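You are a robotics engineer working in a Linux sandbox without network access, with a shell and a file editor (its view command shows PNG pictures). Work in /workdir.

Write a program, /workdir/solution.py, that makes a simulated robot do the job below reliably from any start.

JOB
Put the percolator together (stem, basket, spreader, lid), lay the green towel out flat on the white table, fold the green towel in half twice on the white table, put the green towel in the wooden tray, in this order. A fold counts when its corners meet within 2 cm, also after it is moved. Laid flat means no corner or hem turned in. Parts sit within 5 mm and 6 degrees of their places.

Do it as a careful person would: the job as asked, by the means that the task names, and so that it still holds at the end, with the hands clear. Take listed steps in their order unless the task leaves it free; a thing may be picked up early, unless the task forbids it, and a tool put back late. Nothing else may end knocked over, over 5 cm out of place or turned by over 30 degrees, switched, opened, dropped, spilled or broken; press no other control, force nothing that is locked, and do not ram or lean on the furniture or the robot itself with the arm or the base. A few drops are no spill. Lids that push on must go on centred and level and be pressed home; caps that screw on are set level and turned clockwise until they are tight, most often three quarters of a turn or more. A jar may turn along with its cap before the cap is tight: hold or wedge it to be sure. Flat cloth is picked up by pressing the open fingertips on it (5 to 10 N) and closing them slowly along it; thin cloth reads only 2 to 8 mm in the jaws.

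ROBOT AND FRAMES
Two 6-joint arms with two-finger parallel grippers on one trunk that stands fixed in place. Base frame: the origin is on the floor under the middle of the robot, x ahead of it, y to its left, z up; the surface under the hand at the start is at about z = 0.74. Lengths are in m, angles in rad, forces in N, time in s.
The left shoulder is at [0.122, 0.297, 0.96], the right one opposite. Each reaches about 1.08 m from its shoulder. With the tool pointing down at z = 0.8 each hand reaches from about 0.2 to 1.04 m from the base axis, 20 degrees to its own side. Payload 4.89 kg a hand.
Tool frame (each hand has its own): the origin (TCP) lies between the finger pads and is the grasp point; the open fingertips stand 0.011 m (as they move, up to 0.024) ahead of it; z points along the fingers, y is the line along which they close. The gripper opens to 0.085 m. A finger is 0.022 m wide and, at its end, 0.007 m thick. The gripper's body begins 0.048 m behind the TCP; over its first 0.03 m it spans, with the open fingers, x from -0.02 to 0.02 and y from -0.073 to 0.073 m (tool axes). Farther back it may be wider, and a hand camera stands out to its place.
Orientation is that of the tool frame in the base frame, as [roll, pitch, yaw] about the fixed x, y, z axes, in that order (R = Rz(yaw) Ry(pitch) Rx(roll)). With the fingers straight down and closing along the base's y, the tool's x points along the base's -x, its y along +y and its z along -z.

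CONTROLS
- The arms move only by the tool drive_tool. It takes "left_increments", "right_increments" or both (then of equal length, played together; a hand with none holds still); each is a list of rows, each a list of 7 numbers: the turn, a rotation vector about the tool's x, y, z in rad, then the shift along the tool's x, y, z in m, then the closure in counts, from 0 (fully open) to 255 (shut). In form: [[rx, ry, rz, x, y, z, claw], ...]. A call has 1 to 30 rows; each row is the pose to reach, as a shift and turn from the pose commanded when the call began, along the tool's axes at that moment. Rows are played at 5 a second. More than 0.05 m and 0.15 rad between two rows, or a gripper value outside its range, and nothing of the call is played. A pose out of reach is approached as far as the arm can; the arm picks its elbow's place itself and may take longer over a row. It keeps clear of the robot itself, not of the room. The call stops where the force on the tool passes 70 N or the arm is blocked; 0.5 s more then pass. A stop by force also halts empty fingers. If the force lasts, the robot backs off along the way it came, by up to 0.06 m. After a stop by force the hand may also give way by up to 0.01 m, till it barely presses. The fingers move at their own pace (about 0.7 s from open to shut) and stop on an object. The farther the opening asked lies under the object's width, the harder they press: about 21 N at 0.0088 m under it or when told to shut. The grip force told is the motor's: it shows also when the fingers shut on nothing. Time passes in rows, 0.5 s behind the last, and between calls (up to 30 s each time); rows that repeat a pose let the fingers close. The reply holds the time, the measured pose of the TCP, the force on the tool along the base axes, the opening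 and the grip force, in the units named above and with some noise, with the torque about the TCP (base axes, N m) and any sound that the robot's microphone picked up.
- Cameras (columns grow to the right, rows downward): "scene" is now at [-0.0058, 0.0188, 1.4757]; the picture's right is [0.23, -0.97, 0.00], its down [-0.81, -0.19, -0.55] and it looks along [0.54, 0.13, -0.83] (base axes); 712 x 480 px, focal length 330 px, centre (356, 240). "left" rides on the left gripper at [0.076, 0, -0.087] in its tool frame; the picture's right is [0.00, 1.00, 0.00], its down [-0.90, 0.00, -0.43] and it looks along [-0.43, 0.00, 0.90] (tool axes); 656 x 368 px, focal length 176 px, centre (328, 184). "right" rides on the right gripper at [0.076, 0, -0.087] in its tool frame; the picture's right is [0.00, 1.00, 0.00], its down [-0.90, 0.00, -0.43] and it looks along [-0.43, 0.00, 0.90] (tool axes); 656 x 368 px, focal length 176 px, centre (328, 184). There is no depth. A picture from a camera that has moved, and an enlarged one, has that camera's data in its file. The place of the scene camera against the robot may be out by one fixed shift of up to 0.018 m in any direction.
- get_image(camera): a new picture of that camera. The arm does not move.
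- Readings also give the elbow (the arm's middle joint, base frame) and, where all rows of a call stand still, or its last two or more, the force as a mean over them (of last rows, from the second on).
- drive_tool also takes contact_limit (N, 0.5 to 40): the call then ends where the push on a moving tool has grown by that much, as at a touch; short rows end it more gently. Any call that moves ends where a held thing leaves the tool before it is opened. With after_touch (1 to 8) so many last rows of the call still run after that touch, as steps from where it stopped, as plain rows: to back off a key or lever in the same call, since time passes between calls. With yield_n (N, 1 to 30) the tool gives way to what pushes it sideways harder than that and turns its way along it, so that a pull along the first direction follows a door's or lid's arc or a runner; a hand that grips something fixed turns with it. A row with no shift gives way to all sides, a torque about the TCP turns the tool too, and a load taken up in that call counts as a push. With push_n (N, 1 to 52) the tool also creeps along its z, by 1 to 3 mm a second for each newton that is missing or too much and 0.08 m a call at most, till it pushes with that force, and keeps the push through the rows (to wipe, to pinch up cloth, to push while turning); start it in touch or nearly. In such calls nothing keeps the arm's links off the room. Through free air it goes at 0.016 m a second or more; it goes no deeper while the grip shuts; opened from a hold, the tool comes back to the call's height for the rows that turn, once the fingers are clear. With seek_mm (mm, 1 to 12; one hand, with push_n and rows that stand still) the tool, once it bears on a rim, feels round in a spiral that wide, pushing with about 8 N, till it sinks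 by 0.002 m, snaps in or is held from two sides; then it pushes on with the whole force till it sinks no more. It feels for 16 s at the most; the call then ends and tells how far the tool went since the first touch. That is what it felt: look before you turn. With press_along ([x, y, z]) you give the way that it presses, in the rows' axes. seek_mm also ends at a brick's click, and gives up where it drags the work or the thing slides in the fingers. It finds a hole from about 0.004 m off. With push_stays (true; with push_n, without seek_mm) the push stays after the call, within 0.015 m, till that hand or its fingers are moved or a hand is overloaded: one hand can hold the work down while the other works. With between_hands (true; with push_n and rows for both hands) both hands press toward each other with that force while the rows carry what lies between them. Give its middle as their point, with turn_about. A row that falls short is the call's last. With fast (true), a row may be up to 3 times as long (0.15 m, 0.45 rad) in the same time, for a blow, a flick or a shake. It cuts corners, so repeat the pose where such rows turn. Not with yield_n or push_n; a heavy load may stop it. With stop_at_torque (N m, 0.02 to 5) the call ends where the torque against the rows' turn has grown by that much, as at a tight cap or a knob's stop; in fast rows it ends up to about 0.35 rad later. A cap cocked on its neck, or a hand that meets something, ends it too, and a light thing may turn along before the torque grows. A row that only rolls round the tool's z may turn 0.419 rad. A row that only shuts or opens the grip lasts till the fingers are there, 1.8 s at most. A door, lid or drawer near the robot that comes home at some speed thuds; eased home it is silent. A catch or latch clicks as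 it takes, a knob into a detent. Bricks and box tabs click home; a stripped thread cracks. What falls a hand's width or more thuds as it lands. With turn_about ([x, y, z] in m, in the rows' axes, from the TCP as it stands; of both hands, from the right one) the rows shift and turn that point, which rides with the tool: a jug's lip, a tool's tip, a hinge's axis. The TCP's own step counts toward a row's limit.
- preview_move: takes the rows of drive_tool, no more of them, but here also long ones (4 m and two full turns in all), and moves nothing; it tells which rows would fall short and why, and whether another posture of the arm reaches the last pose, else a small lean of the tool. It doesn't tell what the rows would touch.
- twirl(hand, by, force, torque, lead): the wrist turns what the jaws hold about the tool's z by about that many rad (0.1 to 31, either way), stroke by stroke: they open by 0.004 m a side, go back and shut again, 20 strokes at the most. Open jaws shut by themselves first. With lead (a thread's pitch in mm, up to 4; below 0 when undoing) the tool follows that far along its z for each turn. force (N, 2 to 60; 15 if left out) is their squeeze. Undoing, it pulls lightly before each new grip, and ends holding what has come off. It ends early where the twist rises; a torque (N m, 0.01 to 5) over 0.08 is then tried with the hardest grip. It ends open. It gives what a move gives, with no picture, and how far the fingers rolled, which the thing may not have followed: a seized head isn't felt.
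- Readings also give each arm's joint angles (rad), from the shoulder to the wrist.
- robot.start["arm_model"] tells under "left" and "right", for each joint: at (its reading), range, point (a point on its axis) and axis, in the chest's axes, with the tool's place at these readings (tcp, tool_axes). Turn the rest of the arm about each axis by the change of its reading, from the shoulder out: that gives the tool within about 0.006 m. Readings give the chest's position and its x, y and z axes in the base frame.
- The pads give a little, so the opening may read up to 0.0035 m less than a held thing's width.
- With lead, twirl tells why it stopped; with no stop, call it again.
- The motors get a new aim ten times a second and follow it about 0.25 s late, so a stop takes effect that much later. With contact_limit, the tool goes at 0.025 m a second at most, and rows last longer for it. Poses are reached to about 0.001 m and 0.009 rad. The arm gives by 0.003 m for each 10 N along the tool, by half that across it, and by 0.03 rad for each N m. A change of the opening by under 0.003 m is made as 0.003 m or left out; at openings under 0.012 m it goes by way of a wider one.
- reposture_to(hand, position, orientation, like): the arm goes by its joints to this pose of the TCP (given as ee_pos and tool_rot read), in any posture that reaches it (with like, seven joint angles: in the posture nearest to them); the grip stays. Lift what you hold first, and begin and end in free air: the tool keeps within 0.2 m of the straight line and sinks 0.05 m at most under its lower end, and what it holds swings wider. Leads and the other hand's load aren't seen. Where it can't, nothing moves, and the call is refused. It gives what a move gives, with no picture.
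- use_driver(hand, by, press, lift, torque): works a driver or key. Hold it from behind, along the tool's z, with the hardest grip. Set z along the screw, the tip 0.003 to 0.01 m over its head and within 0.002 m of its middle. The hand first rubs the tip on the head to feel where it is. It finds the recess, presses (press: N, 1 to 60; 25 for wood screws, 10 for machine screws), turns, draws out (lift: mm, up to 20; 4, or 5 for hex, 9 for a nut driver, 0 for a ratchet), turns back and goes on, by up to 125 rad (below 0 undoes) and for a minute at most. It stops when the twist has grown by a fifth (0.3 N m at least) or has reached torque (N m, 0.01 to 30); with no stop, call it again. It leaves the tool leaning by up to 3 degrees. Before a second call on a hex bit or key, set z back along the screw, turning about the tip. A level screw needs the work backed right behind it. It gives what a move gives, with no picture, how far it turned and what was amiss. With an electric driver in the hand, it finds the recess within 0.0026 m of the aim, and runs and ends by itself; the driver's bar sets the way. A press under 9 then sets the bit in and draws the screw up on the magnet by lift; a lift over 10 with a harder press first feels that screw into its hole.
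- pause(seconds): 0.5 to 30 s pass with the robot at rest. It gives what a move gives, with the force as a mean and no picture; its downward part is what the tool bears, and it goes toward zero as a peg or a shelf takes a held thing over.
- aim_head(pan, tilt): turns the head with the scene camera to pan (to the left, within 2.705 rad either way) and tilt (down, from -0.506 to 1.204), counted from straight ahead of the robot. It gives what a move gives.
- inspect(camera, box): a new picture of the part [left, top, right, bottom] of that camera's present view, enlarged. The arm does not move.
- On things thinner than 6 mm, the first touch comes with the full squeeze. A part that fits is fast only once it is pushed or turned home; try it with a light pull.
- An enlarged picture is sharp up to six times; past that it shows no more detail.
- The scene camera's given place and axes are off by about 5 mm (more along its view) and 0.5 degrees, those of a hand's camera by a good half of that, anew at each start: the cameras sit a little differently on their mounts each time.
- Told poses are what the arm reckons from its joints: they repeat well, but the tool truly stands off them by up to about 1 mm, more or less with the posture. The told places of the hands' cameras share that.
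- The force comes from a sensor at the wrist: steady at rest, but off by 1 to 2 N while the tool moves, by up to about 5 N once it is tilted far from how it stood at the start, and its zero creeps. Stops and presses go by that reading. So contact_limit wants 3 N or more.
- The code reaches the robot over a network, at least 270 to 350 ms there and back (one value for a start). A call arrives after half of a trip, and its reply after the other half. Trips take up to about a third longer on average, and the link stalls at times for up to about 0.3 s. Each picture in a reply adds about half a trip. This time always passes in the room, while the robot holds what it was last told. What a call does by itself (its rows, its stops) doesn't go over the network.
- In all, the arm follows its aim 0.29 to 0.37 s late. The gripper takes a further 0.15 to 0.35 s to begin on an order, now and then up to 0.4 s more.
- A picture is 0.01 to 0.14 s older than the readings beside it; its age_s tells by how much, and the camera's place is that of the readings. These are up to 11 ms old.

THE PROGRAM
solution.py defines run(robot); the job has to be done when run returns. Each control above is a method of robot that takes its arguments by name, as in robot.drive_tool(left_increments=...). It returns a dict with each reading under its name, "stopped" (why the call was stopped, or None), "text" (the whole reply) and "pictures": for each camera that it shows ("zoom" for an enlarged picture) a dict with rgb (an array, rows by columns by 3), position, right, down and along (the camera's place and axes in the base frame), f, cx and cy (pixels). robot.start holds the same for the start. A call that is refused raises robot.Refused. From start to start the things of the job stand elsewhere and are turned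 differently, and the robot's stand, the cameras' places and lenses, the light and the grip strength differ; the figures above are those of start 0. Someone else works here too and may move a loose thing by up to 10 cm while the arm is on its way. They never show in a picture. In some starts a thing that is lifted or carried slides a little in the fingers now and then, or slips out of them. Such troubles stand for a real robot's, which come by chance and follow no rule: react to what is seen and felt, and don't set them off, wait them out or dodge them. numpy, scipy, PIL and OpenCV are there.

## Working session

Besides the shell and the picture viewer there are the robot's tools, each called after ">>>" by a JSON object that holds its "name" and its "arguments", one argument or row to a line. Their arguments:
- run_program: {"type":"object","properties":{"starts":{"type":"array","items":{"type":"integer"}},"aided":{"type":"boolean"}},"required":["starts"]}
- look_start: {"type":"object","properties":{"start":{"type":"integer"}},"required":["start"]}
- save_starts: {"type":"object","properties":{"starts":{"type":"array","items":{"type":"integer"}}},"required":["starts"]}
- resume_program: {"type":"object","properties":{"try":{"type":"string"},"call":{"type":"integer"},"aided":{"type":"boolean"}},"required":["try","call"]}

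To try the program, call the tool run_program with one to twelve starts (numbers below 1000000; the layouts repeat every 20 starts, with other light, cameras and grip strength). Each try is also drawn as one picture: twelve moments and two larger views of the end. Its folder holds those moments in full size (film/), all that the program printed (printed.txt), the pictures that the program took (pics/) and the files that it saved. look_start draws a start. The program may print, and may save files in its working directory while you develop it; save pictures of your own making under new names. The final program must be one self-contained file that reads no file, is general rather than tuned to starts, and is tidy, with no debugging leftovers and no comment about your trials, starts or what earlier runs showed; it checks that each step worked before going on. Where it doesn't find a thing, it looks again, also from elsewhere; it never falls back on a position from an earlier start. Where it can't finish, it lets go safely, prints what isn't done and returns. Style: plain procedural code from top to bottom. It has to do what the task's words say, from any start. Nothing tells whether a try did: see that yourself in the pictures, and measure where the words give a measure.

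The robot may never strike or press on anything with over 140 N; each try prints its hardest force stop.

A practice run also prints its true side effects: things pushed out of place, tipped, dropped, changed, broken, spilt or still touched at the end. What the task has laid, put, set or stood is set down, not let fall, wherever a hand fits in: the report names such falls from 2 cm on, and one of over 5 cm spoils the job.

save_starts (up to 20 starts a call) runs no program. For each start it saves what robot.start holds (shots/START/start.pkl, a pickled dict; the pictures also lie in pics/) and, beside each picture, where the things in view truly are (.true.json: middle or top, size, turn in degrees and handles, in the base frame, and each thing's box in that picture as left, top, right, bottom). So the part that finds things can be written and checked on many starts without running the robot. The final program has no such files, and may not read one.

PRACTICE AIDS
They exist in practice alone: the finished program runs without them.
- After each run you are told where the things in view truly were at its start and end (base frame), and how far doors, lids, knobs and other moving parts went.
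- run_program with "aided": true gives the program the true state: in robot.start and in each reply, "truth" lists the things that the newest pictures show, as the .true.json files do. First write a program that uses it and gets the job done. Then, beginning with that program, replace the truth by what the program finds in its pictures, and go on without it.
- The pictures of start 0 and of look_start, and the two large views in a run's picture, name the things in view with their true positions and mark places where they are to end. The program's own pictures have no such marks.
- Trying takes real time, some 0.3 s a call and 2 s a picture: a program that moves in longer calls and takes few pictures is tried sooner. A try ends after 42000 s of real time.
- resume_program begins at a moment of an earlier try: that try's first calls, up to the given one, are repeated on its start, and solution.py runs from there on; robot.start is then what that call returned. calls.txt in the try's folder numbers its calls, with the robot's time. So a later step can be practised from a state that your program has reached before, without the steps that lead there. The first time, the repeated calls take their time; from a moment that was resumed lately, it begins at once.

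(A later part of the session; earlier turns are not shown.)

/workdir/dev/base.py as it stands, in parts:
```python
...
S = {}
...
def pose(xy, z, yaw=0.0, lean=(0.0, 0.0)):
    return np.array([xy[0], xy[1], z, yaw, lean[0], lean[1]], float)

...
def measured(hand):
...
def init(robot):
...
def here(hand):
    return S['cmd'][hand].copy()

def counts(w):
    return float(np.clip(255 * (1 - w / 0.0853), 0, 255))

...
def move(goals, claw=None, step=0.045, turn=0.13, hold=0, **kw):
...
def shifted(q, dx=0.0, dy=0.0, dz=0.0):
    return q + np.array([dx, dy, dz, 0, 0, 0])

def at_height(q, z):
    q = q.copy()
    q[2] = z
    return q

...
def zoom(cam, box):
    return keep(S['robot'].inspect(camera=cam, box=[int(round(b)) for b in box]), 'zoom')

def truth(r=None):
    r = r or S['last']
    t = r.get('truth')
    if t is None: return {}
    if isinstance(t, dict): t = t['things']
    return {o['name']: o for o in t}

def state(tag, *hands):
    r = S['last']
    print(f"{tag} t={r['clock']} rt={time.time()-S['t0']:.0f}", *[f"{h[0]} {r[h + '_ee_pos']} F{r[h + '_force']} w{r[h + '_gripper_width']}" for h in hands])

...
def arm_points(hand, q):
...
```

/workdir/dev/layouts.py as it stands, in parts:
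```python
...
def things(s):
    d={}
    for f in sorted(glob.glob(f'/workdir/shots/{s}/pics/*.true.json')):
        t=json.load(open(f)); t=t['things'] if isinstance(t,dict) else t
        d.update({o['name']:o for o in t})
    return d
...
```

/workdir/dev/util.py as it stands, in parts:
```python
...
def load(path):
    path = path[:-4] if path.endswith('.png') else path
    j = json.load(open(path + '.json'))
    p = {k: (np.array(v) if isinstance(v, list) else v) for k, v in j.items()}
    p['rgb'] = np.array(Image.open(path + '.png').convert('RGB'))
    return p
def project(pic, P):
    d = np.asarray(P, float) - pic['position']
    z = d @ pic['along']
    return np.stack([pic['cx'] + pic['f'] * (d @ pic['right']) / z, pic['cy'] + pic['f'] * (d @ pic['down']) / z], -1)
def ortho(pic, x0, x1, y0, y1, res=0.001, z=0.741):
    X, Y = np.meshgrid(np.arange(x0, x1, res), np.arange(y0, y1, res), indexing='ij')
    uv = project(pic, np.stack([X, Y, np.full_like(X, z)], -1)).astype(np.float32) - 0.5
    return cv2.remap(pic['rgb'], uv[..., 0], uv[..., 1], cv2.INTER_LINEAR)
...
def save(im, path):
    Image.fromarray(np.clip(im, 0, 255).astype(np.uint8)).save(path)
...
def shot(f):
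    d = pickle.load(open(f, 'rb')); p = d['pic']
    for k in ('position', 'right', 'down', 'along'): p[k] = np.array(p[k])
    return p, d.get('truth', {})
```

View /workdir/start0/pics/000_scene.png

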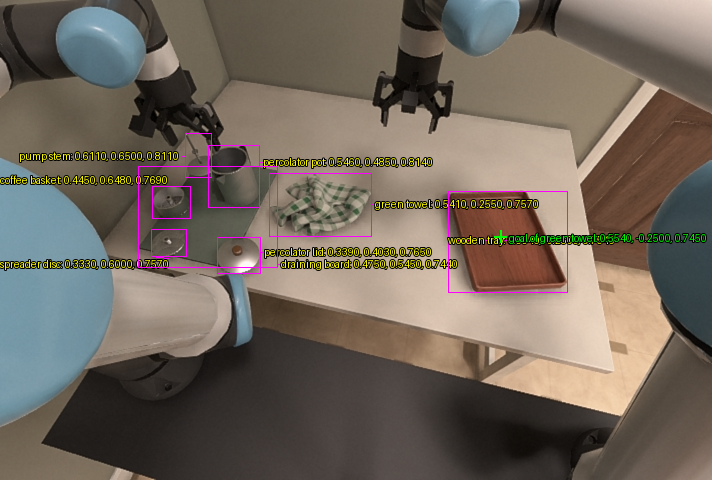

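```bash
cd /workdir; ls runs/003_start0/pics; cat dev/layouts.py; ls shots/0 shots/0/pics; python3 -c "
import json
j=json.load(open('shots/0/pics/000_scene.true.json'))
for t in (j['things'] if isinstance(j,dict) else j): print(t)
print([k for k in j] if isinstance(j,dict) else '')
"
```

```text
000_left.json
000_left.png
000_right.json
000_right.png
000_scene.json
000_scene.png
002_left.json
002_left.png
003_zoom.json
003_zoom.png
006_left.json
006_left.png
007_zoom.json
007_zoom.png
009_left.json
009_left.png
010_zoom.json
010_zoom.png
013_left.json
013_left.png
014_zoom.json
014_zoom.png
016_left.json
016_left.png
017_zoom.json
017_zoom.png
020_left.json
020_left.png
021_zoom.json
021_zoom.png
025_left.json
025_left.png
026_zoom.json
026_zoom.png
027_zoom.json
027_zoom.png
031_right.json
031_right.png
032_zoom.json
032_zoom.png
import json,glob,numpy as np
def things(s):
    d={}
    for f in sorted(glob.glob(f'/workdir/shots/{s}/pics/*.true.json')):
        t=json.load(open(f)); t=t['things'] if isinstance(t,dict) else t
        d.update({o['name']:o for o in t})
    return d
if __name__=='__main__':
  for s in range(20):
    d=things(s)
    T=d['white table']; W=d.get('wooden tray') or d.get('linen tray')
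    tc=T.get('centre') or T.get('top')
    if W is None: print(s,tc,'no tray seen'); continue
    c=np.array((W.get('centre') or W.get('top'))[:2]); a=np.radians(W['yaw']+90)
    u=np.array([np.cos(a),np.sin(a)]); v=np.array([-u[1],u[0]])
    L=c-0.11*u+0.06*v; R=c+0.06*u+0.06*v
    print(s, 'table',tc[:2],'tray',c,round(np.degrees(a)),'left %.2f right %.2f'%(np.linalg.norm(L-[0.06,0.42]),np.linalg.norm(R-[0.06,-0.42])), 'pot', d.get('percolator pot',{}).get('centre'), 'towel', d.get('green towel',{}).get('centre'))
shots/0:
pics
start.pkl

shots/0/pics:
000_left.json
000_left.png
000_left.true.json
000_right.json
000_right.png
000_right.true.json
000_scene.json
000_scene.png
000_scene.true.json
{'name': 'pump stem', 'centre': [0.611, 0.65, 0.811], 'size': [0.09, 0.09, 0.124], 'yaw': 152.0, 'tilt': 0, 'foot_top_z': [0.749, 0.873], 'box': [185, 133, 211, 177]}
{'name': 'coffee basket', 'centre': [0.445, 0.648, 0.769], 'size': [0.079, 0.079, 0.04], 'yaw': 88.0, 'tilt': 0, 'foot_top_z': [0.749, 0.789], 'box': [152, 186, 190, 218]}
{'name': 'spreader disc', 'centre': [0.333, 0.6, 0.757], 'size': [0.083, 0.083, 0.016], 'yaw': -102.0, 'tilt': 0, 'foot_top_z': [0.749, 0.765], 'box': [151, 229, 186, 256]}
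{'name': 'percolator lid', 'centre': [0.339, 0.403, 0.765], 'size': [0.103, 0.103, 0.037], 'yaw': -118.0, 'tilt': 8, 'foot_top_z': [0.737, 0.793], 'box': [217, 237, 260, 273]}
{'name': 'green towel', 'centre': [0.541, 0.255, 0.757], 'corners': [[0.47, 0.199, 0.747], [0.626, 0.121, 0.742], [0.654, 0.305, 0.742], [0.508, 0.391, 0.745]], 'top_z': 0.806, 'own_corners': [[0.518, 0.381, 0.741], [0.453, 0.284, 0.741], [0.621, 0.194, 0.741], [0.587, 0.373, 0.741]], 'lies_open': 0.31, 'box': [269, 173, 371, 236]}
{'name': 'white table', 'top': [0.675, 0.145, 0.74], 'size': [1.25, 0.8], 'yaw': -90.0}
{'name': 'linen tray', 'top': [0.554, -0.25, 0.745], 'size': [0.213, 0.288], 'yaw': -73.0}
{'name': 'percolator pot', 'centre': [0.546, 0.485, 0.814], 'size': [0.1, 0.157, 0.13], 'yaw': -90.0, 'tilt': 0, 'foot_top_z': [0.749, 0.879], 'box': [208, 145, 259, 207]}
{'name': 'draining board', 'centre': [0.475, 0.545, 0.744], 'size': [0.25, 0.35, 0.009], 'yaw': -90.0, 'tilt': 0, 'foot_top_z': [0.74, 0.749], 'box': [138, 166, 277, 267]}
{'name': 'wooden tray', 'centre': [0.554, -0.25, 0.754], 'size': [0.225, 0.3, 0.028], 'yaw': -73.0, 'tilt': 0, 'foot_top_z': [0.74, 0.768], 'box': [448, 191, 567, 292]}
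['time_s', 'things']
```

```bash
cd /workdir; cat dev/mont.py; python3 dev/mont.py tmp/a.png 2 1.0 runs/003_start0/pics/002_left.png runs/003_start0/pics/003_zoom.png runs/003_start0/pics/007_zoom.png runs/003_start0/pics/010_zoom.png runs/003_start0/pics/014_zoom.png runs/003_start0/pics/017_zoom.png runs/003_start0/pics/021_zoom.png runs/003_start0/pics/026_zoom.png; cat dev/t2.py | head -60
```

```text
import sys
from PIL import Image, ImageDraw
import os
def mont(files, out, cols=2, scale=1.0):
    ims=[Image.open(f).convert('RGB') for f in files]
    ims=[i.resize((int(i.width*scale),int(i.height*scale)),Image.LANCZOS) for i in ims]
    w=max(i.width for i in ims); h=max(i.height for i in ims)
    rows=(len(ims)+cols-1)//cols
    M=Image.new('RGB',(w*cols,h*rows))
    for k,i in enumerate(ims):
        d=ImageDraw.Draw(i); d.text((3,3),'/'.join(files[k].split('/')[-3:]),fill=(255,255,0))
        M.paste(i,((k%cols)*w,(k//cols)*h))
    M.save(out)
if __name__=='__main__':
    mont(sys.argv[4:], sys.argv[1], int(sys.argv[2]), float(sys.argv[3]))
def run(robot):
    init(robot)
    t = truth()['green towel']
    C = np.array(t['own_corners'])
    # calibrate claw and tip
    move('right', (np.array([0.5, -0.02, 0.80]), down(0)))
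    for c in [0, 60, 120, 160, 200, 255]:
        grip('right', c, 3)
        move('right', np.array([0.5, -0.02, 0.77]))
        r = move('right', np.array([0.5, -0.02, 0.745]), step=0.003, contact_limit=5)
        state(f'touch {c}', 'right')
        move('right', np.array([0.5, -0.02, 0.78]))
    move('right', (np.array([0.5, -0.2, 1.0]), down(0)), claw=0)
    # camera on the -y side : yaw +90
    R = down(math.pi / 2)
    xy = C[0, :2] + np.array([0, -0.022])
    move('left', (np.array([xy[0], xy[1], 1.0]), R))
    pinch('left', xy, R)
    pic = picture('left')
    move('left', np.array([xy[0], xy[1] - 0.02, 0.82]), step=0.02)
    state('lift', 'left')
    pic = picture('left')
    towel('lifted')
    move('left', np.array([0.5, 0.15, 1.2]), step=0.03)
    state('high', 'left')
    towel('high')
    pic = picture('right')
    print(S['last']['text'])
```

View /workdir/tmp/a.png

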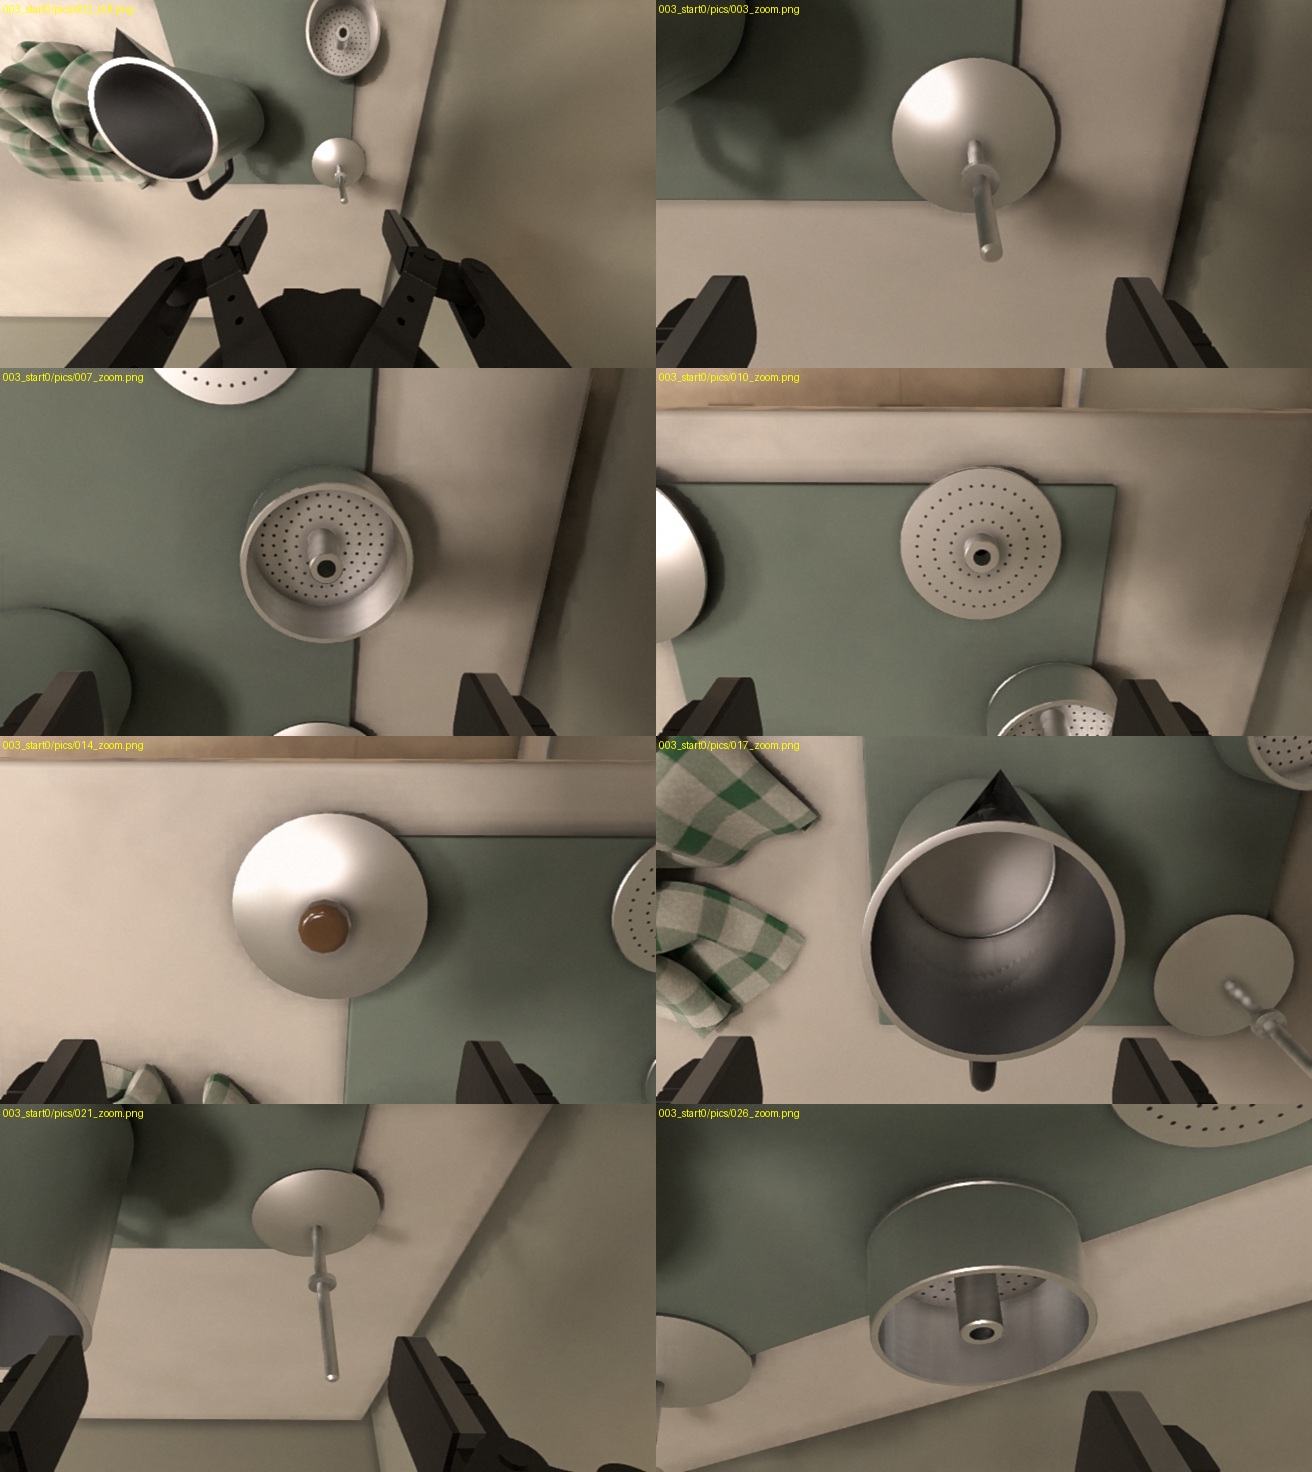

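```bash
cd /workdir; cat > tmp/q.py <<'E'
import sys; sys.path.insert(0,'dev')
from layouts import things
import numpy as np
for s in range(20):
    d=things(s); T=np.array(d['white table'].get('top') or d['white table']['centre'])[:2]
    o='%2d'%s
    for n in ['percolator pot','pump stem','coffee basket','spreader disc','percolator lid']:
        if n in d:
            c=np.array(d[n]['centre']); o+=' | %6.3f %5.3f %2d'%(*(c[:2]-T),d[n]['tilt'])
            if n=='percolator pot': P=c[:2]; o+=' %4d'%d[n]['yaw']
            else: o+=' d%.3f'%np.linalg.norm(c[:2]-P)
        else: o+=' |                  '
    print(o)
E
python3 tmp/q.py; cat > tmp/q.py <<'E'
import sys; sys.path.insert(0,'dev')
from util import *
# wall corner from two pictures
a=load('runs/003_start0/pics/021_zoom.png'); b=load('start0/pics/000_scene.png')
def ray(p,u,v): return p['along']+p['right']*(u-p['cx'])/p['f']+p['down']*(v-p['cy'])/p['f']
r1=ray(a,372,330); r2=ray(b,218,55)
print(a['position'],r1,b['position'],r2)
t=np.linalg.solve(np.array([r1[:2],-r2[:2]]).T,(b['position']-a['position'])[:2]); print(a['position']+t[0]*r1,b['position']+t[1]*r2)
E
python3 tmp/q.py
```

```text
 0 | -0.129 0.340  0  -90 | -0.064 0.505  0 d0.177 | -0.230 0.503  0 d0.192 | -0.342 0.455  0 d0.242 | -0.336 0.258  8 d0.223
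 1 | -0.129 0.340  0  -90 | -0.005 0.497  9 d0.200 | -0.197 0.468  0 d0.145 | -0.318 0.505  0 d0.251 | -0.307 0.304  0 d0.182
 2 | -0.129 0.340  0  -90 | -0.027 0.509  0 d0.197 | -0.197 0.468  0 d0.145 | -0.314 0.454  0 d0.217 | -0.345 0.308  0 d0.218
 3 | -0.129 0.340  0  -90 | -0.062 0.509  0 d0.182 | -0.196 0.486  0 d0.161 | -0.350 0.512  0 d0.280 | -0.307 0.302  0 d0.182
 4 | -0.129 0.340  0  -90 | -0.057 0.496  0 d0.172 | -0.204 0.453  0 d0.136 | -0.339 0.475  0 d0.250 | -0.317 0.282  0 d0.197
 5 | -0.129 0.340  0  -90 | -0.028 0.488  0 d0.179 | -0.210 0.474  0 d0.157 | -0.323 0.476  0 d0.237 | -0.338 0.306  0 d0.212
 6 | -0.130 0.340  0  -90 | -0.028 0.473  0 d0.168 | -0.194 0.537 11 d0.207 | -0.317 0.527 12 d0.264 | -0.353 0.292  9 d0.228
 7 | -0.129 0.340  0  -90 | -0.057 0.484  0 d0.161 | -0.197 0.468  0 d0.145 | -0.326 0.523  0 d0.269 | -0.331 0.291  0 d0.208
 8 | -0.129 0.340  0  -90 | -0.038 0.494  0 d0.179 | -0.182 0.490  0 d0.159 | -0.329 0.513  0 d0.264 | -0.359 0.312 11 d0.232
 9 | -0.129 0.340  0  -90 | -0.091 0.489  0 d0.154 | -0.197 0.468  0 d0.145 | -0.333 0.523  0 d0.274 | -0.328 0.257  8 d0.216
10 | -0.129 0.340  0  -90 | -0.057 0.472  0 d0.150 | -0.197 0.468  0 d0.145 | -0.337 0.490  0 d0.256 | -0.305 0.338  0 d0.176
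11 | -0.129 0.340  0  -90 | -0.037 0.519  0 d0.201 | -0.183 0.520  0 d0.188 | -0.303 0.539  9 d0.264 | -0.296 0.293  0 d0.173
12 | -0.130 0.340  0  -90 | -0.064 0.476  0 d0.151 | -0.193 0.537 11 d0.207 | -0.361 0.469  0 d0.265 | -0.299 0.260  9 d0.187
13 | -0.130 0.340  0  -90 | -0.013 0.483 12 d0.185 | -0.164 0.522  0 d0.185 | -0.366 0.500  0 d0.285 | -0.340 0.306  0 d0.213
14 | -0.129 0.340  0  -90 | -0.034 0.517  0 d0.201 | -0.208 0.499  0 d0.178 | -0.324 0.438  0 d0.218 | -0.335 0.302  0 d0.209
15 | -0.129 0.340  0  -90 | -0.081 0.505  0 d0.172 | -0.197 0.468  0 d0.145 | -0.311 0.432  0 d0.204 | -0.330 0.263  9 d0.215
16 | -0.129 0.340  0  -90 | -0.006 0.513 10 d0.212 | -0.190 0.521  0 d0.191 | -0.346 0.529 11 d0.288 | -0.309 0.296  0 d0.185
17 | -0.129 0.340  0  -90 | -0.008 0.479 10 d0.184 | -0.197 0.468  0 d0.145 | -0.317 0.485  0 d0.237 | -0.344 0.345  0 d0.215
18 | -0.129 0.340  0  -90 | -0.038 0.539 11 d0.219 | -0.182 0.455  0 d0.127 | -0.301 0.516  0 d0.246 | -0.330 0.358  0 d0.202
19 | -0.129 0.340  0  -90 | -0.060 0.484  0 d0.160 | -0.249 0.467  0 d0.175 | -0.360 0.470  0 d0.265 | -0.356 0.306 10 d0.230
[0.3716 0.6018 0.9699] [ 1.0199689   0.2640923  -0.30033441] [-0.0058  0.0188  1.4757] [ 0.89613409  0.63911447 -0.52604263]
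[1.06247261 0.78068206 0.76646947] [1.06247261 0.78068206 0.84860977]
```

```bash
cd /workdir; cat > tmp/q.py <<'E'
import sys; sys.path.insert(0,'dev')
from util import *
ims=[]
for f in ['runs/003_start0/pics/020_left.png','runs/003_start0/pics/000_scene.png','runs/003_start0/pics/025_left.png','runs/003_start0/pics/000_left.png']:
    p=load(f); print(f,p['position'],p['along'])
    im=np.clip(p['rgb']*1.5,0,255).astype(np.uint8)
    for d,c in ((0.0,(255,0,0)),(0.05,(0,255,0)),(0.1,(0,0,255))):
        P=np.array([[1.075+d,0.77+d,z] for z in np.arange(0.74,1.3,0.04)])
        ok=(P-p['position'])@p['along']>0.05
        for u in project(p,P[ok]): cv2.circle(im,(int(u[0]),int(u[1])),1,c,-1)
    ims.append(im[:368,:656])
save(np.vstack([np.hstack(ims[:2]),np.hstack(ims[2:])]),'tmp/a.png')
E
python3 tmp/q.py
```

```text
runs/003_start0/pics/020_left.png [0.3716 0.6018 0.9698] [ 0.8094 -0.0067 -0.5873]
runs/003_start0/pics/000_scene.png [-0.0058  0.0188  1.4757] [ 0.5363  0.1257 -0.8346]
runs/003_start0/pics/025_left.png [0.3596 0.4094 0.9401] [ 0.4416  0.6806 -0.5845]
runs/003_start0/pics/000_left.png [0.3393 0.4493 1.1261] [ 4.306e-01  1.000e-04 -9.025e-01]
```

View /workdir/tmp/a.png

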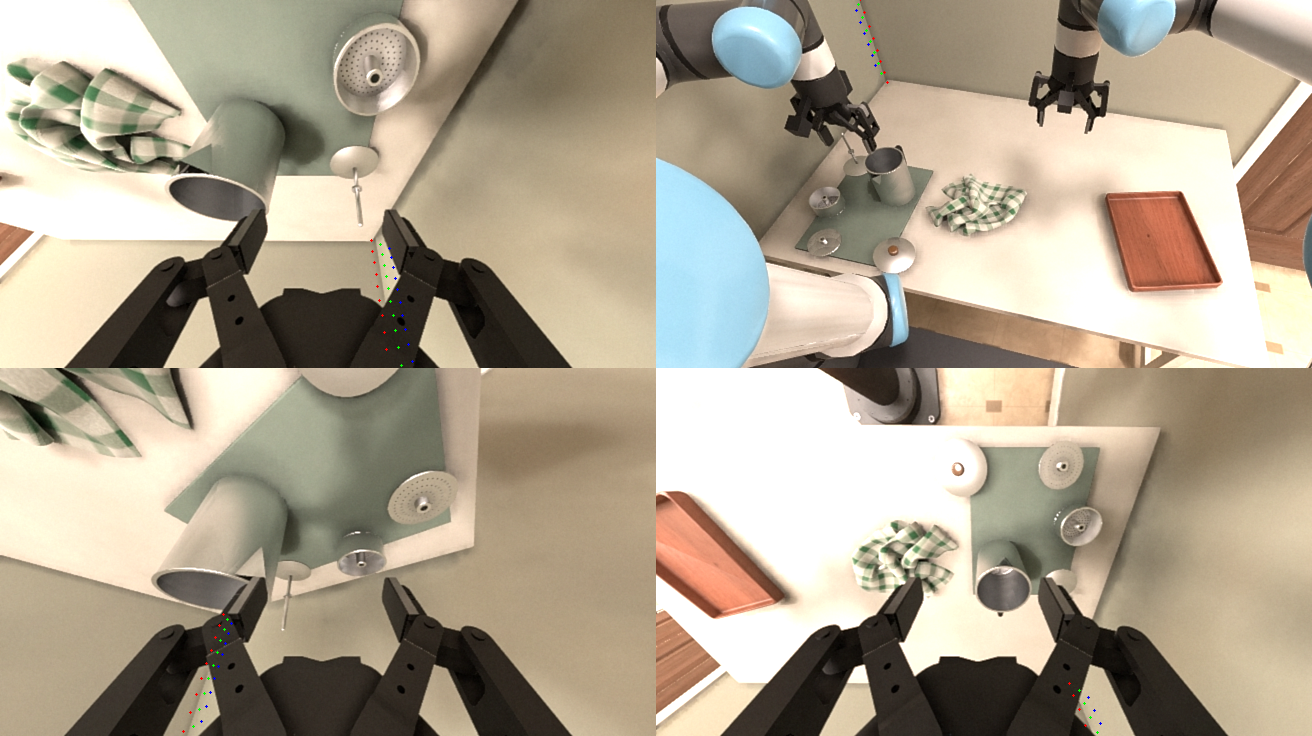

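```bash
cd /workdir; cat > dev/t18.py <<'E'
BOX = [208, 65, 448, 200]
def views(xy, z):
    for yaw in (0, math.pi):
        move({'left': pose(xy, z, yaw)})
        zoom('left', BOX)

def run(robot):
    init(robot)
    h = 'left'
    T = truth(robot.start)
    pot = np.array(T['percolator pot']['centre'][:2])
    for yaw in (-math.pi / 2, 0, math.pi / 2, math.pi):
        move({h: pose(pot, 0.97, yaw)})
        zoom(h, BOX)
    for name, down, w, seat in (('pump stem', 0.008, 0.03, 0.877), ('coffee basket', -0.004, 0.03, 0.86), ('spreader disc', -0.013, 0.035, 0.875), ('percolator lid', -0.008, 0.05, 0.915)):
        p = T[name]
        xy, top = np.array(p['centre'][:2]), p['foot_top_z'][1]
        if name == 'percolator lid':
            xy, top = xy + [0, -0.0025], 0.783
        move({h: at_height(here(h), 0.96)}, claw=0)
        move({h: pose(xy, 0.96, here(h)[3])})
        views(xy, max(top + 0.09, 0.92))
        move({h: pose(xy, 0.95, 0)}, claw=counts(w))
        move({h: pose(xy, top - down + 0.04, 0)})
        move({h: pose(xy, top - down, 0)}, step=0.01, contact_limit=5)
        move({h: here(h)}, claw=255)
        state('grip ' + name, h)
        lift = 0.879 + 0.025 - 0.749
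        move({h: shifted(here(h), dz=lift)})
        zoom(h, [168, 100, 488, 280])
        move({h: pose(pot, here(h)[2], 0)})
        zoom(h, [168, 100, 488, 280])
        print('  held', S['seen'].get(name))
        move({h: pose(pot, seat - down + (0.03 if 'stem' in name else 0.07 if 'basket' in name else 0.035), 0)}, step=0.03)
        move({h: pose(pot, seat - down - 0.012, 0)}, step=0.005, contact_limit=4)
        state('down', h)
        move({h: here(h)}, claw=counts(w), hold=2)
        move({h: at_height(here(h), 0.97)}, step=0.03)
        move({h: pose(pot + [0.076, 0], 0.97, 0)}, claw=0)
        zoom(h, [238, 50, 418, 151])
        print('  left', S['seen'].get(name), S['seen'].get('percolator pot'))
    move({h: pose((0.7, 0.6), 0.95, 0)}, claw=255)
    for y in np.arange(0.64, 0.76, 0.01):
        if not move({h: pose((0.7, y), 0.95, 0)}, contact_limit=5):
            break
    print(S['last']['text'], arm_points(h, measured(h)))
    move({h: pose((0.6, 0.5), 1.0, 0)})
E
cat dev/base.py dev/t18.py > solution.py
```

```text
(no output)
```

>>> {"name": "run_program", "arguments": {
  "starts": [0],
  "aided": true
}}

```text
start 0: the program ran to its end; ended at 187 s after 97 calls; force stops 1, the hardest at 104 N; side effects: none; picture: runs/037_start0/film.png
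truly, at the start (base frame, m): pump stem middle [0.611, 0.65, 0.811], turned 152.0 degrees; coffee basket middle [0.445, 0.648, 0.769], turned 88.0 degrees; spreader disc middle [0.333, 0.6, 0.757], turned -102.0 degrees; percolator lid middle [0.339, 0.403, 0.765], turned -118.0 degrees; green towel middle [0.541, 0.255, 0.757], its own corners [[0.518, 0.381, 0.741], [0.453, 0.284, 0.741], [0.621, 0.194, 0.741], [0.587, 0.373, 0.741]], 31% lying open; white table top [0.675, 0.145, 0.74], turned -90.0 degrees; linen tray top [0.554, -0.25, 0.745], turned -73.0 degrees; percolator pot middle [0.546, 0.485, 0.814], turned -90.0 degrees; draining board middle [0.475, 0.545, 0.744], turned -90.0 degrees; wooden tray middle [0.554, -0.25, 0.754], turned -73.0 degrees
truly, at the end (base frame, m): pump stem middle [0.536, 0.487, 0.815], turned 161.0 degrees; coffee basket middle [0.596, 0.345, 0.762], turned -108.0 degrees; spreader disc middle [0.546, 0.485, 0.886], turned -91.0 degrees; percolator lid middle [0.546, 0.486, 0.905], turned -117.0 degrees; green towel middle [0.542, 0.255, 0.757], its own corners [[0.518, 0.381, 0.741], [0.453, 0.284, 0.741], [0.621, 0.194, 0.741], [0.586, 0.37, 0.745]], 31% lying open; white table top [0.675, 0.145, 0.74], turned -90.0 degrees; linen tray top [0.554, -0.25, 0.745], turned -73.0 degrees; percolator pot middle [0.546, 0.485, 0.814], turned -90.0 degrees; draining board middle [0.475, 0.545, 0.744], turned -90.0 degrees; wooden tray middle [0.554, -0.25, 0.754], turned -73.0 degrees
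F[0.4, 0.1, -0.3] w0.0168
  left {'name': 'spreader disc', 'centre': [0.546, 0.485, 0.886], 'size': [0.083, 0.083, 0.016], 'yaw': -91.0, 'tilt': 4, 'foot_top_z': [0.875, 0.897]} {'name': 'percolator pot', 'centre': [0.546, 0.485, 0.814], 'size': [0.1, 0.157, 0.13], 'yaw': -90.0, 'tilt': 0, 'foot_top_z': [0.749, 0.879]}
grip percolator lid t=157.9 rt=137 l [0.3386, 0.4006, 0.7919] F[0.3, -0.2, 0.4] w0.0265
  held {'name': 'percolator lid', 'centre': [0.547, 0.487, 0.918], 'size': [0.103, 0.103, 0.037], 'yaw': -117.0, 'tilt': 8, 'foot_top_z': [0.891, 0.946]}
stopped: stopped in row 7 (left hand): the force on the tool changed by as much as was asked; the commanded pose now lies on the row's line, as far along as the tool got
down t=166.1 rt=146 l [0.5466, 0.4856, 0.9332] F[-0.3, 0.2, -0.6] w0.0256
  left {'name': 'percolator lid', 'centre': [0.546, 0.486, 0.905], 'size': [0.103, 0.103, 0.037], 'yaw': -117.0, 'tilt': 4, 'foot_top_z': [0.882, 0.928]} {'name': 'percolator pot', 'centre': [0.546, 0.485, 0.814], 'size': [0.1, 0.157, 0.13], 'yaw': -90.0, 'tilt': 0, 'foot_top_z': [0.749, 0.879]}
stopped: stopped in row 1 (left hand): the arm was blocked (forearm on something outside); the commanded pose is now the measured one
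clock: 185.3
left_ee_pos: [0.7003, 0.6873, 0.9495]
left_tool_rot: [3.138, -0.007, 3.13]
left_force: [0.0, 0.2, -0.3]
left_wrist_torque: [0.0, 0.0, 0.03]
left_gripper_width: 0.0
left_grip_force: 16.6
left_joint angles: [-0.588, 0.532, 0.0, 1.391, 1.918, 1.578, -0.6]
left_elbow: [0.243, 0.534, 1.3261]
right_ee_pos: [0.5584, 0.0432, 1.0544]
right_tool_rot: [3.142, 0.0, -3.141]
right_force: [0.2, 0.0, 0.6]
right_wrist_torque: [0.01, 0.0, 0.0]
right_gripper_width: 0.0853
right_grip_force: 0.0
right_joint angles: [0.552, 0.435, 0.0, 1.262, 1.696, 1.571, 0.552]
right_elbow: [0.2089, -0.3201, 1.345]
left joints allow a turn about the tool's z of: [2.443, -3.665]
the left forearm leant on something, up to 76 N
chest position: [-0.0005, -0.0007, 0.9599]
chest axes: [[1.0, 0.0003, 0.0005], [-0.0003, 1.0, 0.001], [-0.0005, -0.001, 1.0]]
head pan, tilt: [0.23, 0.988]
hardest press of base, trunk or arm so far: 75 N
stops so far: 2, the hardest at 104 N
stopped in row 1 (left hand): the arm was blocked (forearm on something outside); the commanded pose is now the measured one (array([0.06, 0.42, 0.96]), array([0.54518068, 0.74228252, 1.1918677 ]), array([0.61893654, 0.63124666, 1.1918677 ]), array([0.70198378, 0.686411  , 1.19149251]), 0.5863294516809556)
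```

```bash
cd /workdir; cut -c1-230 runs/037_start0/printed.txt | head -24; ls runs/037_start0/pics | grep zoom.png | tr '\n' ' '
```

```text
grip pump stem t=44.0 rt=32 l [0.6107, 0.6496, 0.8652] F[0.1, -0.3, 0.0] w0.008
  held {'name': 'pump stem', 'centre': [0.546, 0.485, 0.966], 'size': [0.09, 0.09, 0.124], 'yaw': 152.0, 'tilt': 0, 'foot_top_z': [0.904, 1.028]}
stopped: stopped in row 5 (left hand): the force on the tool passed its limit at 104 N (the readings are from after the stop); the commanded pose is now the measured one
stopped: stopped in row 2 (left hand): the force on the tool changed by as much as was asked; the commanded pose now lies on the row's line, as far along as the tool got
down t=52.2 rt=43 l [0.5502, 0.4868, 0.9634] F[0.0, -0.5, 1.6] w0.008
  left {'name': 'pump stem', 'centre': [0.536, 0.487, 0.815], 'size': [0.09, 0.09, 0.124], 'yaw': 161.0, 'tilt': 0, 'foot_top_z': [0.753, 0.877]} {'name': 'percolator pot', 'centre': [0.546, 0.485, 0.814], 'size': [0.1, 0.157, 0.1
grip coffee basket t=81.8 rt=66 l [0.4445, 0.648, 0.7929] F[0.4, -0.5, 0.4] w0.0148
  held {'name': 'coffee basket', 'centre': [0.547, 0.485, 0.924], 'size': [0.079, 0.079, 0.04], 'yaw': 88.0, 'tilt': 0, 'foot_top_z': [0.904, 0.944]}
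stopped: stopped in row 5 (left hand): the force on the tool changed by as much as was asked; the commanded pose now lies on the row's line, as far along as the tool got
down t=89.9 rt=78 l [0.5464, 0.4854, 0.9227] F[0.1, 0.1, -0.2] w0.0148
  left {'name': 'coffee basket', 'centre': [0.547, 0.485, 0.898], 'size': [0.079, 0.079, 0.04], 'yaw': 89.0, 'tilt': 4, 'foot_top_z': [0.875, 0.92]} {'name': 'percolator pot', 'centre': [0.546, 0.485, 0.814], 'size': [0.1, 0.157, 
grip spreader disc t=119.8 rt=100 l [0.3326, 0.5999, 0.778] F[0.4, 0.0, -0.1] w0.0176
  held {'name': 'spreader disc', 'centre': [0.546, 0.485, 0.911], 'size': [0.083, 0.083, 0.016], 'yaw': -91.0, 'tilt': 1, 'foot_top_z': [0.902, 0.919]}
stopped: stopped in row 5 (left hand): the force on the tool changed by as much as was asked; the commanded pose now lies on the row's line, as far along as the tool got
down t=128.0 rt=114 l [0.5463, 0.485, 0.9081] F[0.4, 0.1, -0.3] w0.0168
  left {'name': 'spreader disc', 'centre': [0.546, 0.485, 0.886], 'size': [0.083, 0.083, 0.016], 'yaw': -91.0, 'tilt': 4, 'foot_top_z': [0.875, 0.897]} {'name': 'percolator pot', 'centre': [0.546, 0.485, 0.814], 'size': [0.1, 0.15
grip percolator lid t=157.9 rt=137 l [0.3386, 0.4006, 0.7919] F[0.3, -0.2, 0.4] w0.0265
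  held {'name': 'percolator lid', 'centre': [0.547, 0.487, 0.918], 'size': [0.103, 0.103, 0.037], 'yaw': -117.0, 'tilt': 8, 'foot_top_z': [0.891, 0.946]}
stopped: stopped in row 7 (left hand): the force on the tool changed by as much as was asked; the commanded pose now lies on the row's line, as far along as the tool got
down t=166.1 rt=146 l [0.5466, 0.4856, 0.9332] F[-0.3, 0.2, -0.6] w0.0256
  left {'name': 'percolator lid', 'centre': [0.546, 0.486, 0.905], 'size': [0.103, 0.103, 0.037], 'yaw': -117.0, 'tilt': 4, 'foot_top_z': [0.882, 0.928]} {'name': 'percolator pot', 'centre': [0.546, 0.485, 0.814], 'size': [0.1, 0.
stopped: stopped in row 1 (left hand): the arm was blocked (forearm on something outside); the commanded pose is now the measured one
clock: 185.3
left_ee_pos: [0.7003, 0.6873, 0.9495]
002_zoom.png 005_zoom.png 007_zoom.png 010_zoom.png 015_zoom.png 018_zoom.png 026_zoom.png 028_zoom.png 036_zoom.png 041_zoom.png 044_zoom.png 052_zoom.png 054_zoom.png 062_zoom.png 067_zoom.png 070_zoom.png 078_zoom.png 080_zoom.png 087_zoom.png 092_zoom.png 095_zoom.png 102_zoom.png 105_zoom.png 112_zoom.png 
```

View /workdir/runs/037_start0/film.png

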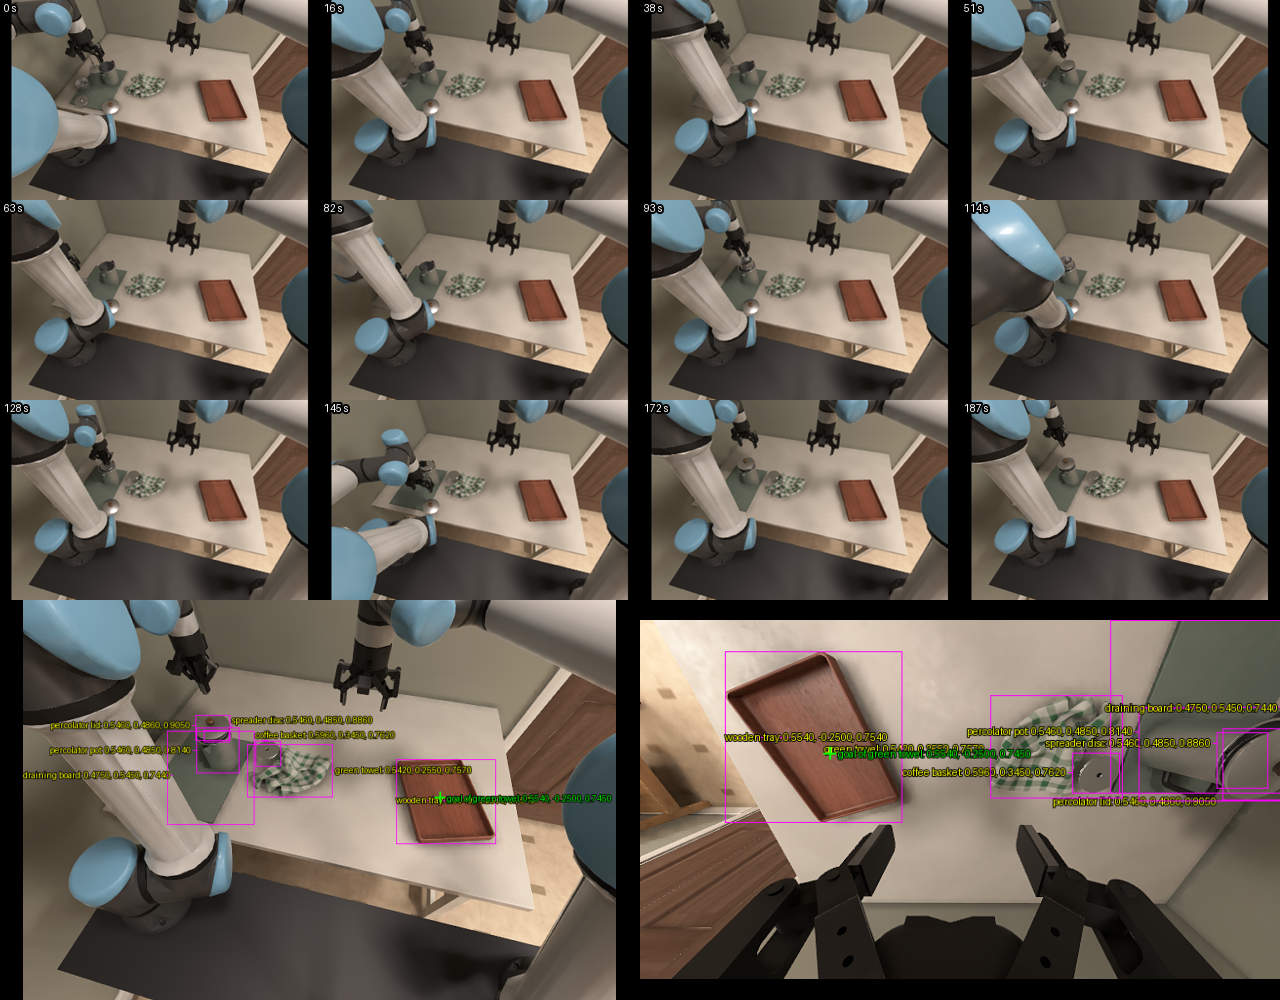

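```bash
cd /workdir; R=runs/037_start0; sed -n 22,36p $R/calls.txt | cut -c1-250; python3 dev/mont.py tmp/a.png 2 0.8 $R/pics/005_zoom.png $R/pics/010_zoom.png $R/pics/026_zoom.png $R/pics/028_zoom.png $R/pics/036_zoom.png $R/pics/054_zoom.png $R/pics/080_zoom.png $R/pics/105_zoom.png; ls $R/film
```

```text
22 48.6 s inspect
23 50.9 s drive_tool
24 52.2 s drive_tool
25 54.2 s drive_tool
26 55.5 s drive_tool
27 57.6 s drive_tool
28 58.0 s inspect
29 59.3 s drive_tool
30 61.6 s drive_tool
31 62.9 s drive_tool
32 63.2 s inspect
33 69.4 s drive_tool
34 69.8 s inspect
35 75.9 s drive_tool
36 77.5 s drive_tool
00_0s.png
01_16s.png
02_38s.png
03_51s.png
04_63s.png
05_82s.png
06_93s.png
07_114s.png
08_128s.png
09_145s.png
10_172s.png
11_187s.png
```

View /workdir/tmp/a.png

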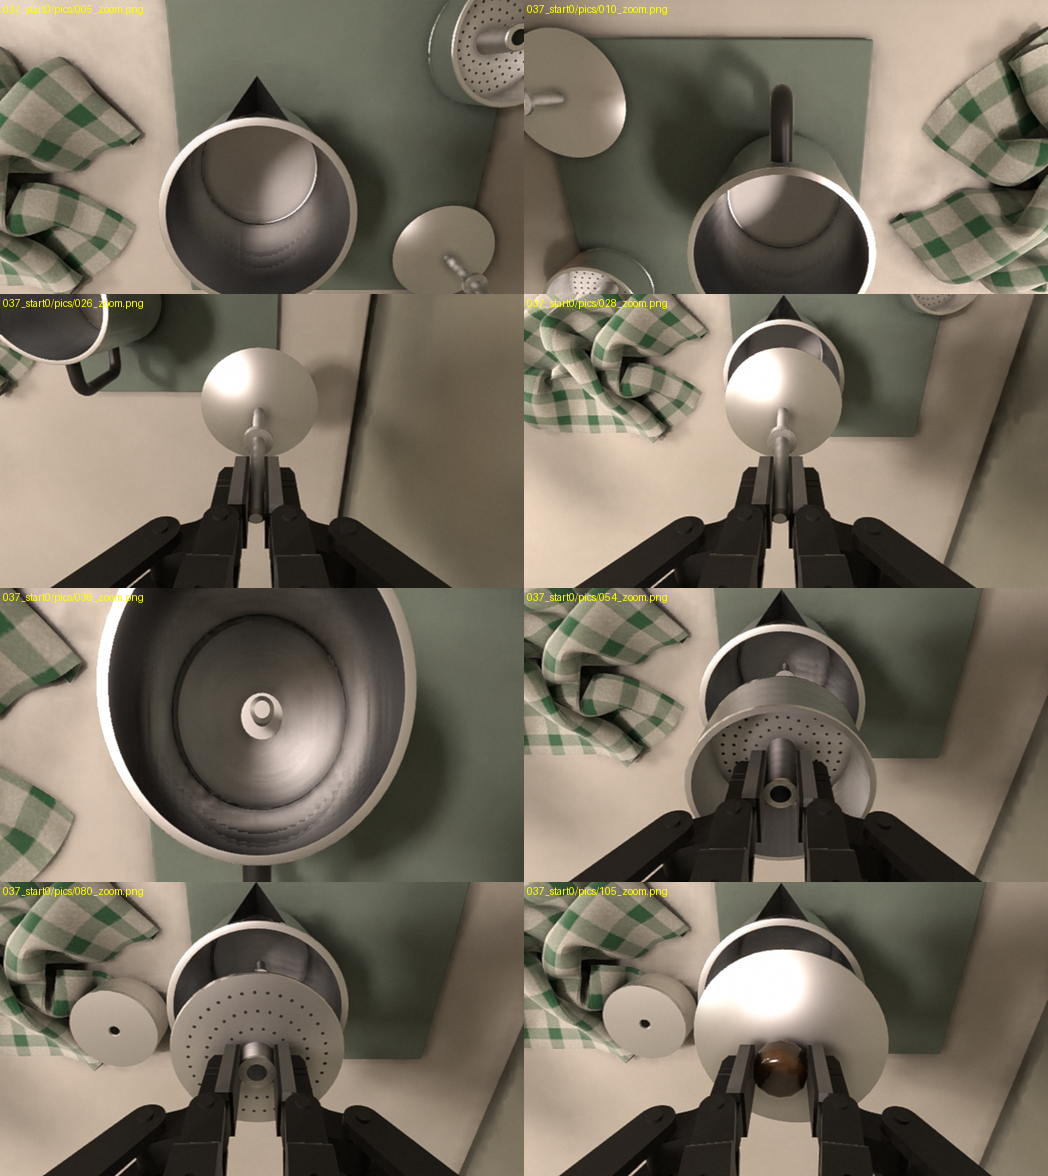

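```bash
cd /workdir; python3 -c "
from PIL import Image
im=Image.open('runs/037_start0/film/03_51s.png'); print(im.size)
im.crop((150,70,300,220)).resize((600,600),Image.LANCZOS).save('tmp/a.png')"; ls runs/037_start0; cat runs/037_start0/pics/028_zoom.json; cat runs/037_start0/pics/036_zoom.json
```

```text
(640, 400)
calls.txt
film
film.png
pics
printed.txt
shot001.pkl
shot002.pkl
shot003.pkl
shot004.pkl
shot005.pkl
shot006.pkl
shot007.pkl
shot008.pkl
shot009.pkl
shot010.pkl
shot011.pkl
shot012.pkl
shot013.pkl
shot014.pkl
shot015.pkl
shot016.pkl
shot017.pkl
shot018.pkl
shot019.pkl
shot020.pkl
shot021.pkl
shot022.pkl
shot023.pkl
shot024.pkl
solution.py
{"position": [0.4693, 0.4861, 1.1073], "right": [0.0016, 1.0, -0.0015], "down": [0.9022, -0.0009, 0.4315], "along": [0.4315, -0.0021, -0.9021], "f": 359.7, "cx": 328.0, "cy": 171.7, "age_s": 0.031}{"position": [0.5459, 0.4856, 1.0566], "right": [0.0011, 1.0, 0.0028], "down": [0.9035, -0.0022, 0.4286], "along": [0.4286, 0.0021, -0.9035], "f": 641.0, "cx": 328.0, "cy": 488.2, "age_s": 0.023}
```

View /workdir/tmp/a.png

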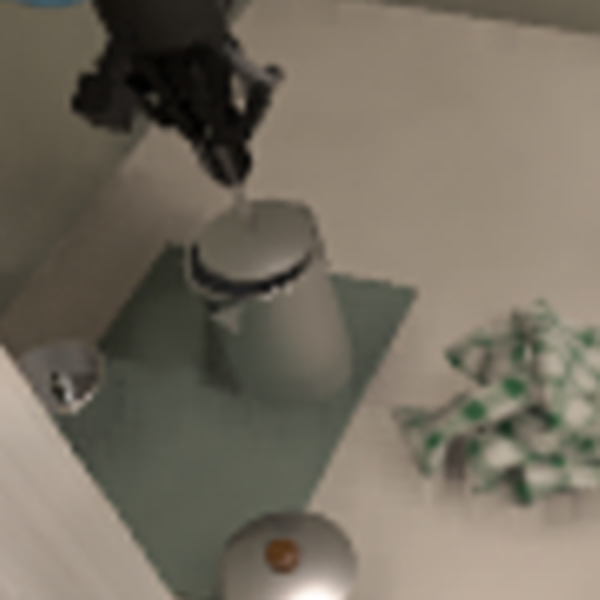

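```bash
cd /workdir; cat > tmp/q.py <<'E'
import sys; sys.path.insert(0,'dev')
from util import *
def prof(n, c, z, R, name):
    p,t=shot('runs/037_start0/shot%03d.pkl'%n)
    im=ortho(p,c[0]-R,c[0]+R,c[1]-R,c[1]+R,2*R/440,z)
    im=np.ascontiguousarray(np.clip(im*1.3,0,255).astype(np.uint8))
    for k in range(-int(R*1000),int(R*1000)+1):
        x=int(round(220+k*0.001/(2*R/440))); 
        if k%5==0 or R<0.02: cv2.line(im,(x,0),(x,12 if k%10==0 else 6),(255,0,0))
    cv2.putText(im,'%s %d z%.3f R%.3f'%(name,n,z,R),(5,435),0,0.5,(255,255,0))
    return im
a=[prof(5,(0.611,0.65),0.751,0.055,'foot'),prof(6,(0.611,0.65),0.82,0.019,'collar'),prof(9,(0.537,0.486),0.877,0.019,'tip'),
prof(10,(0.445,0.648),0.789,0.019,'tube'),prof(15,(0.333,0.6),0.765,0.019,'hub'),prof(20,(0.339,0.402),0.78,0.019,'knob')]
save(np.vstack([np.hstack(a[:3]),np.hstack(a[3:])]),'tmp/a.png')
E
python3 tmp/q.py
```

```text
(no output)
```

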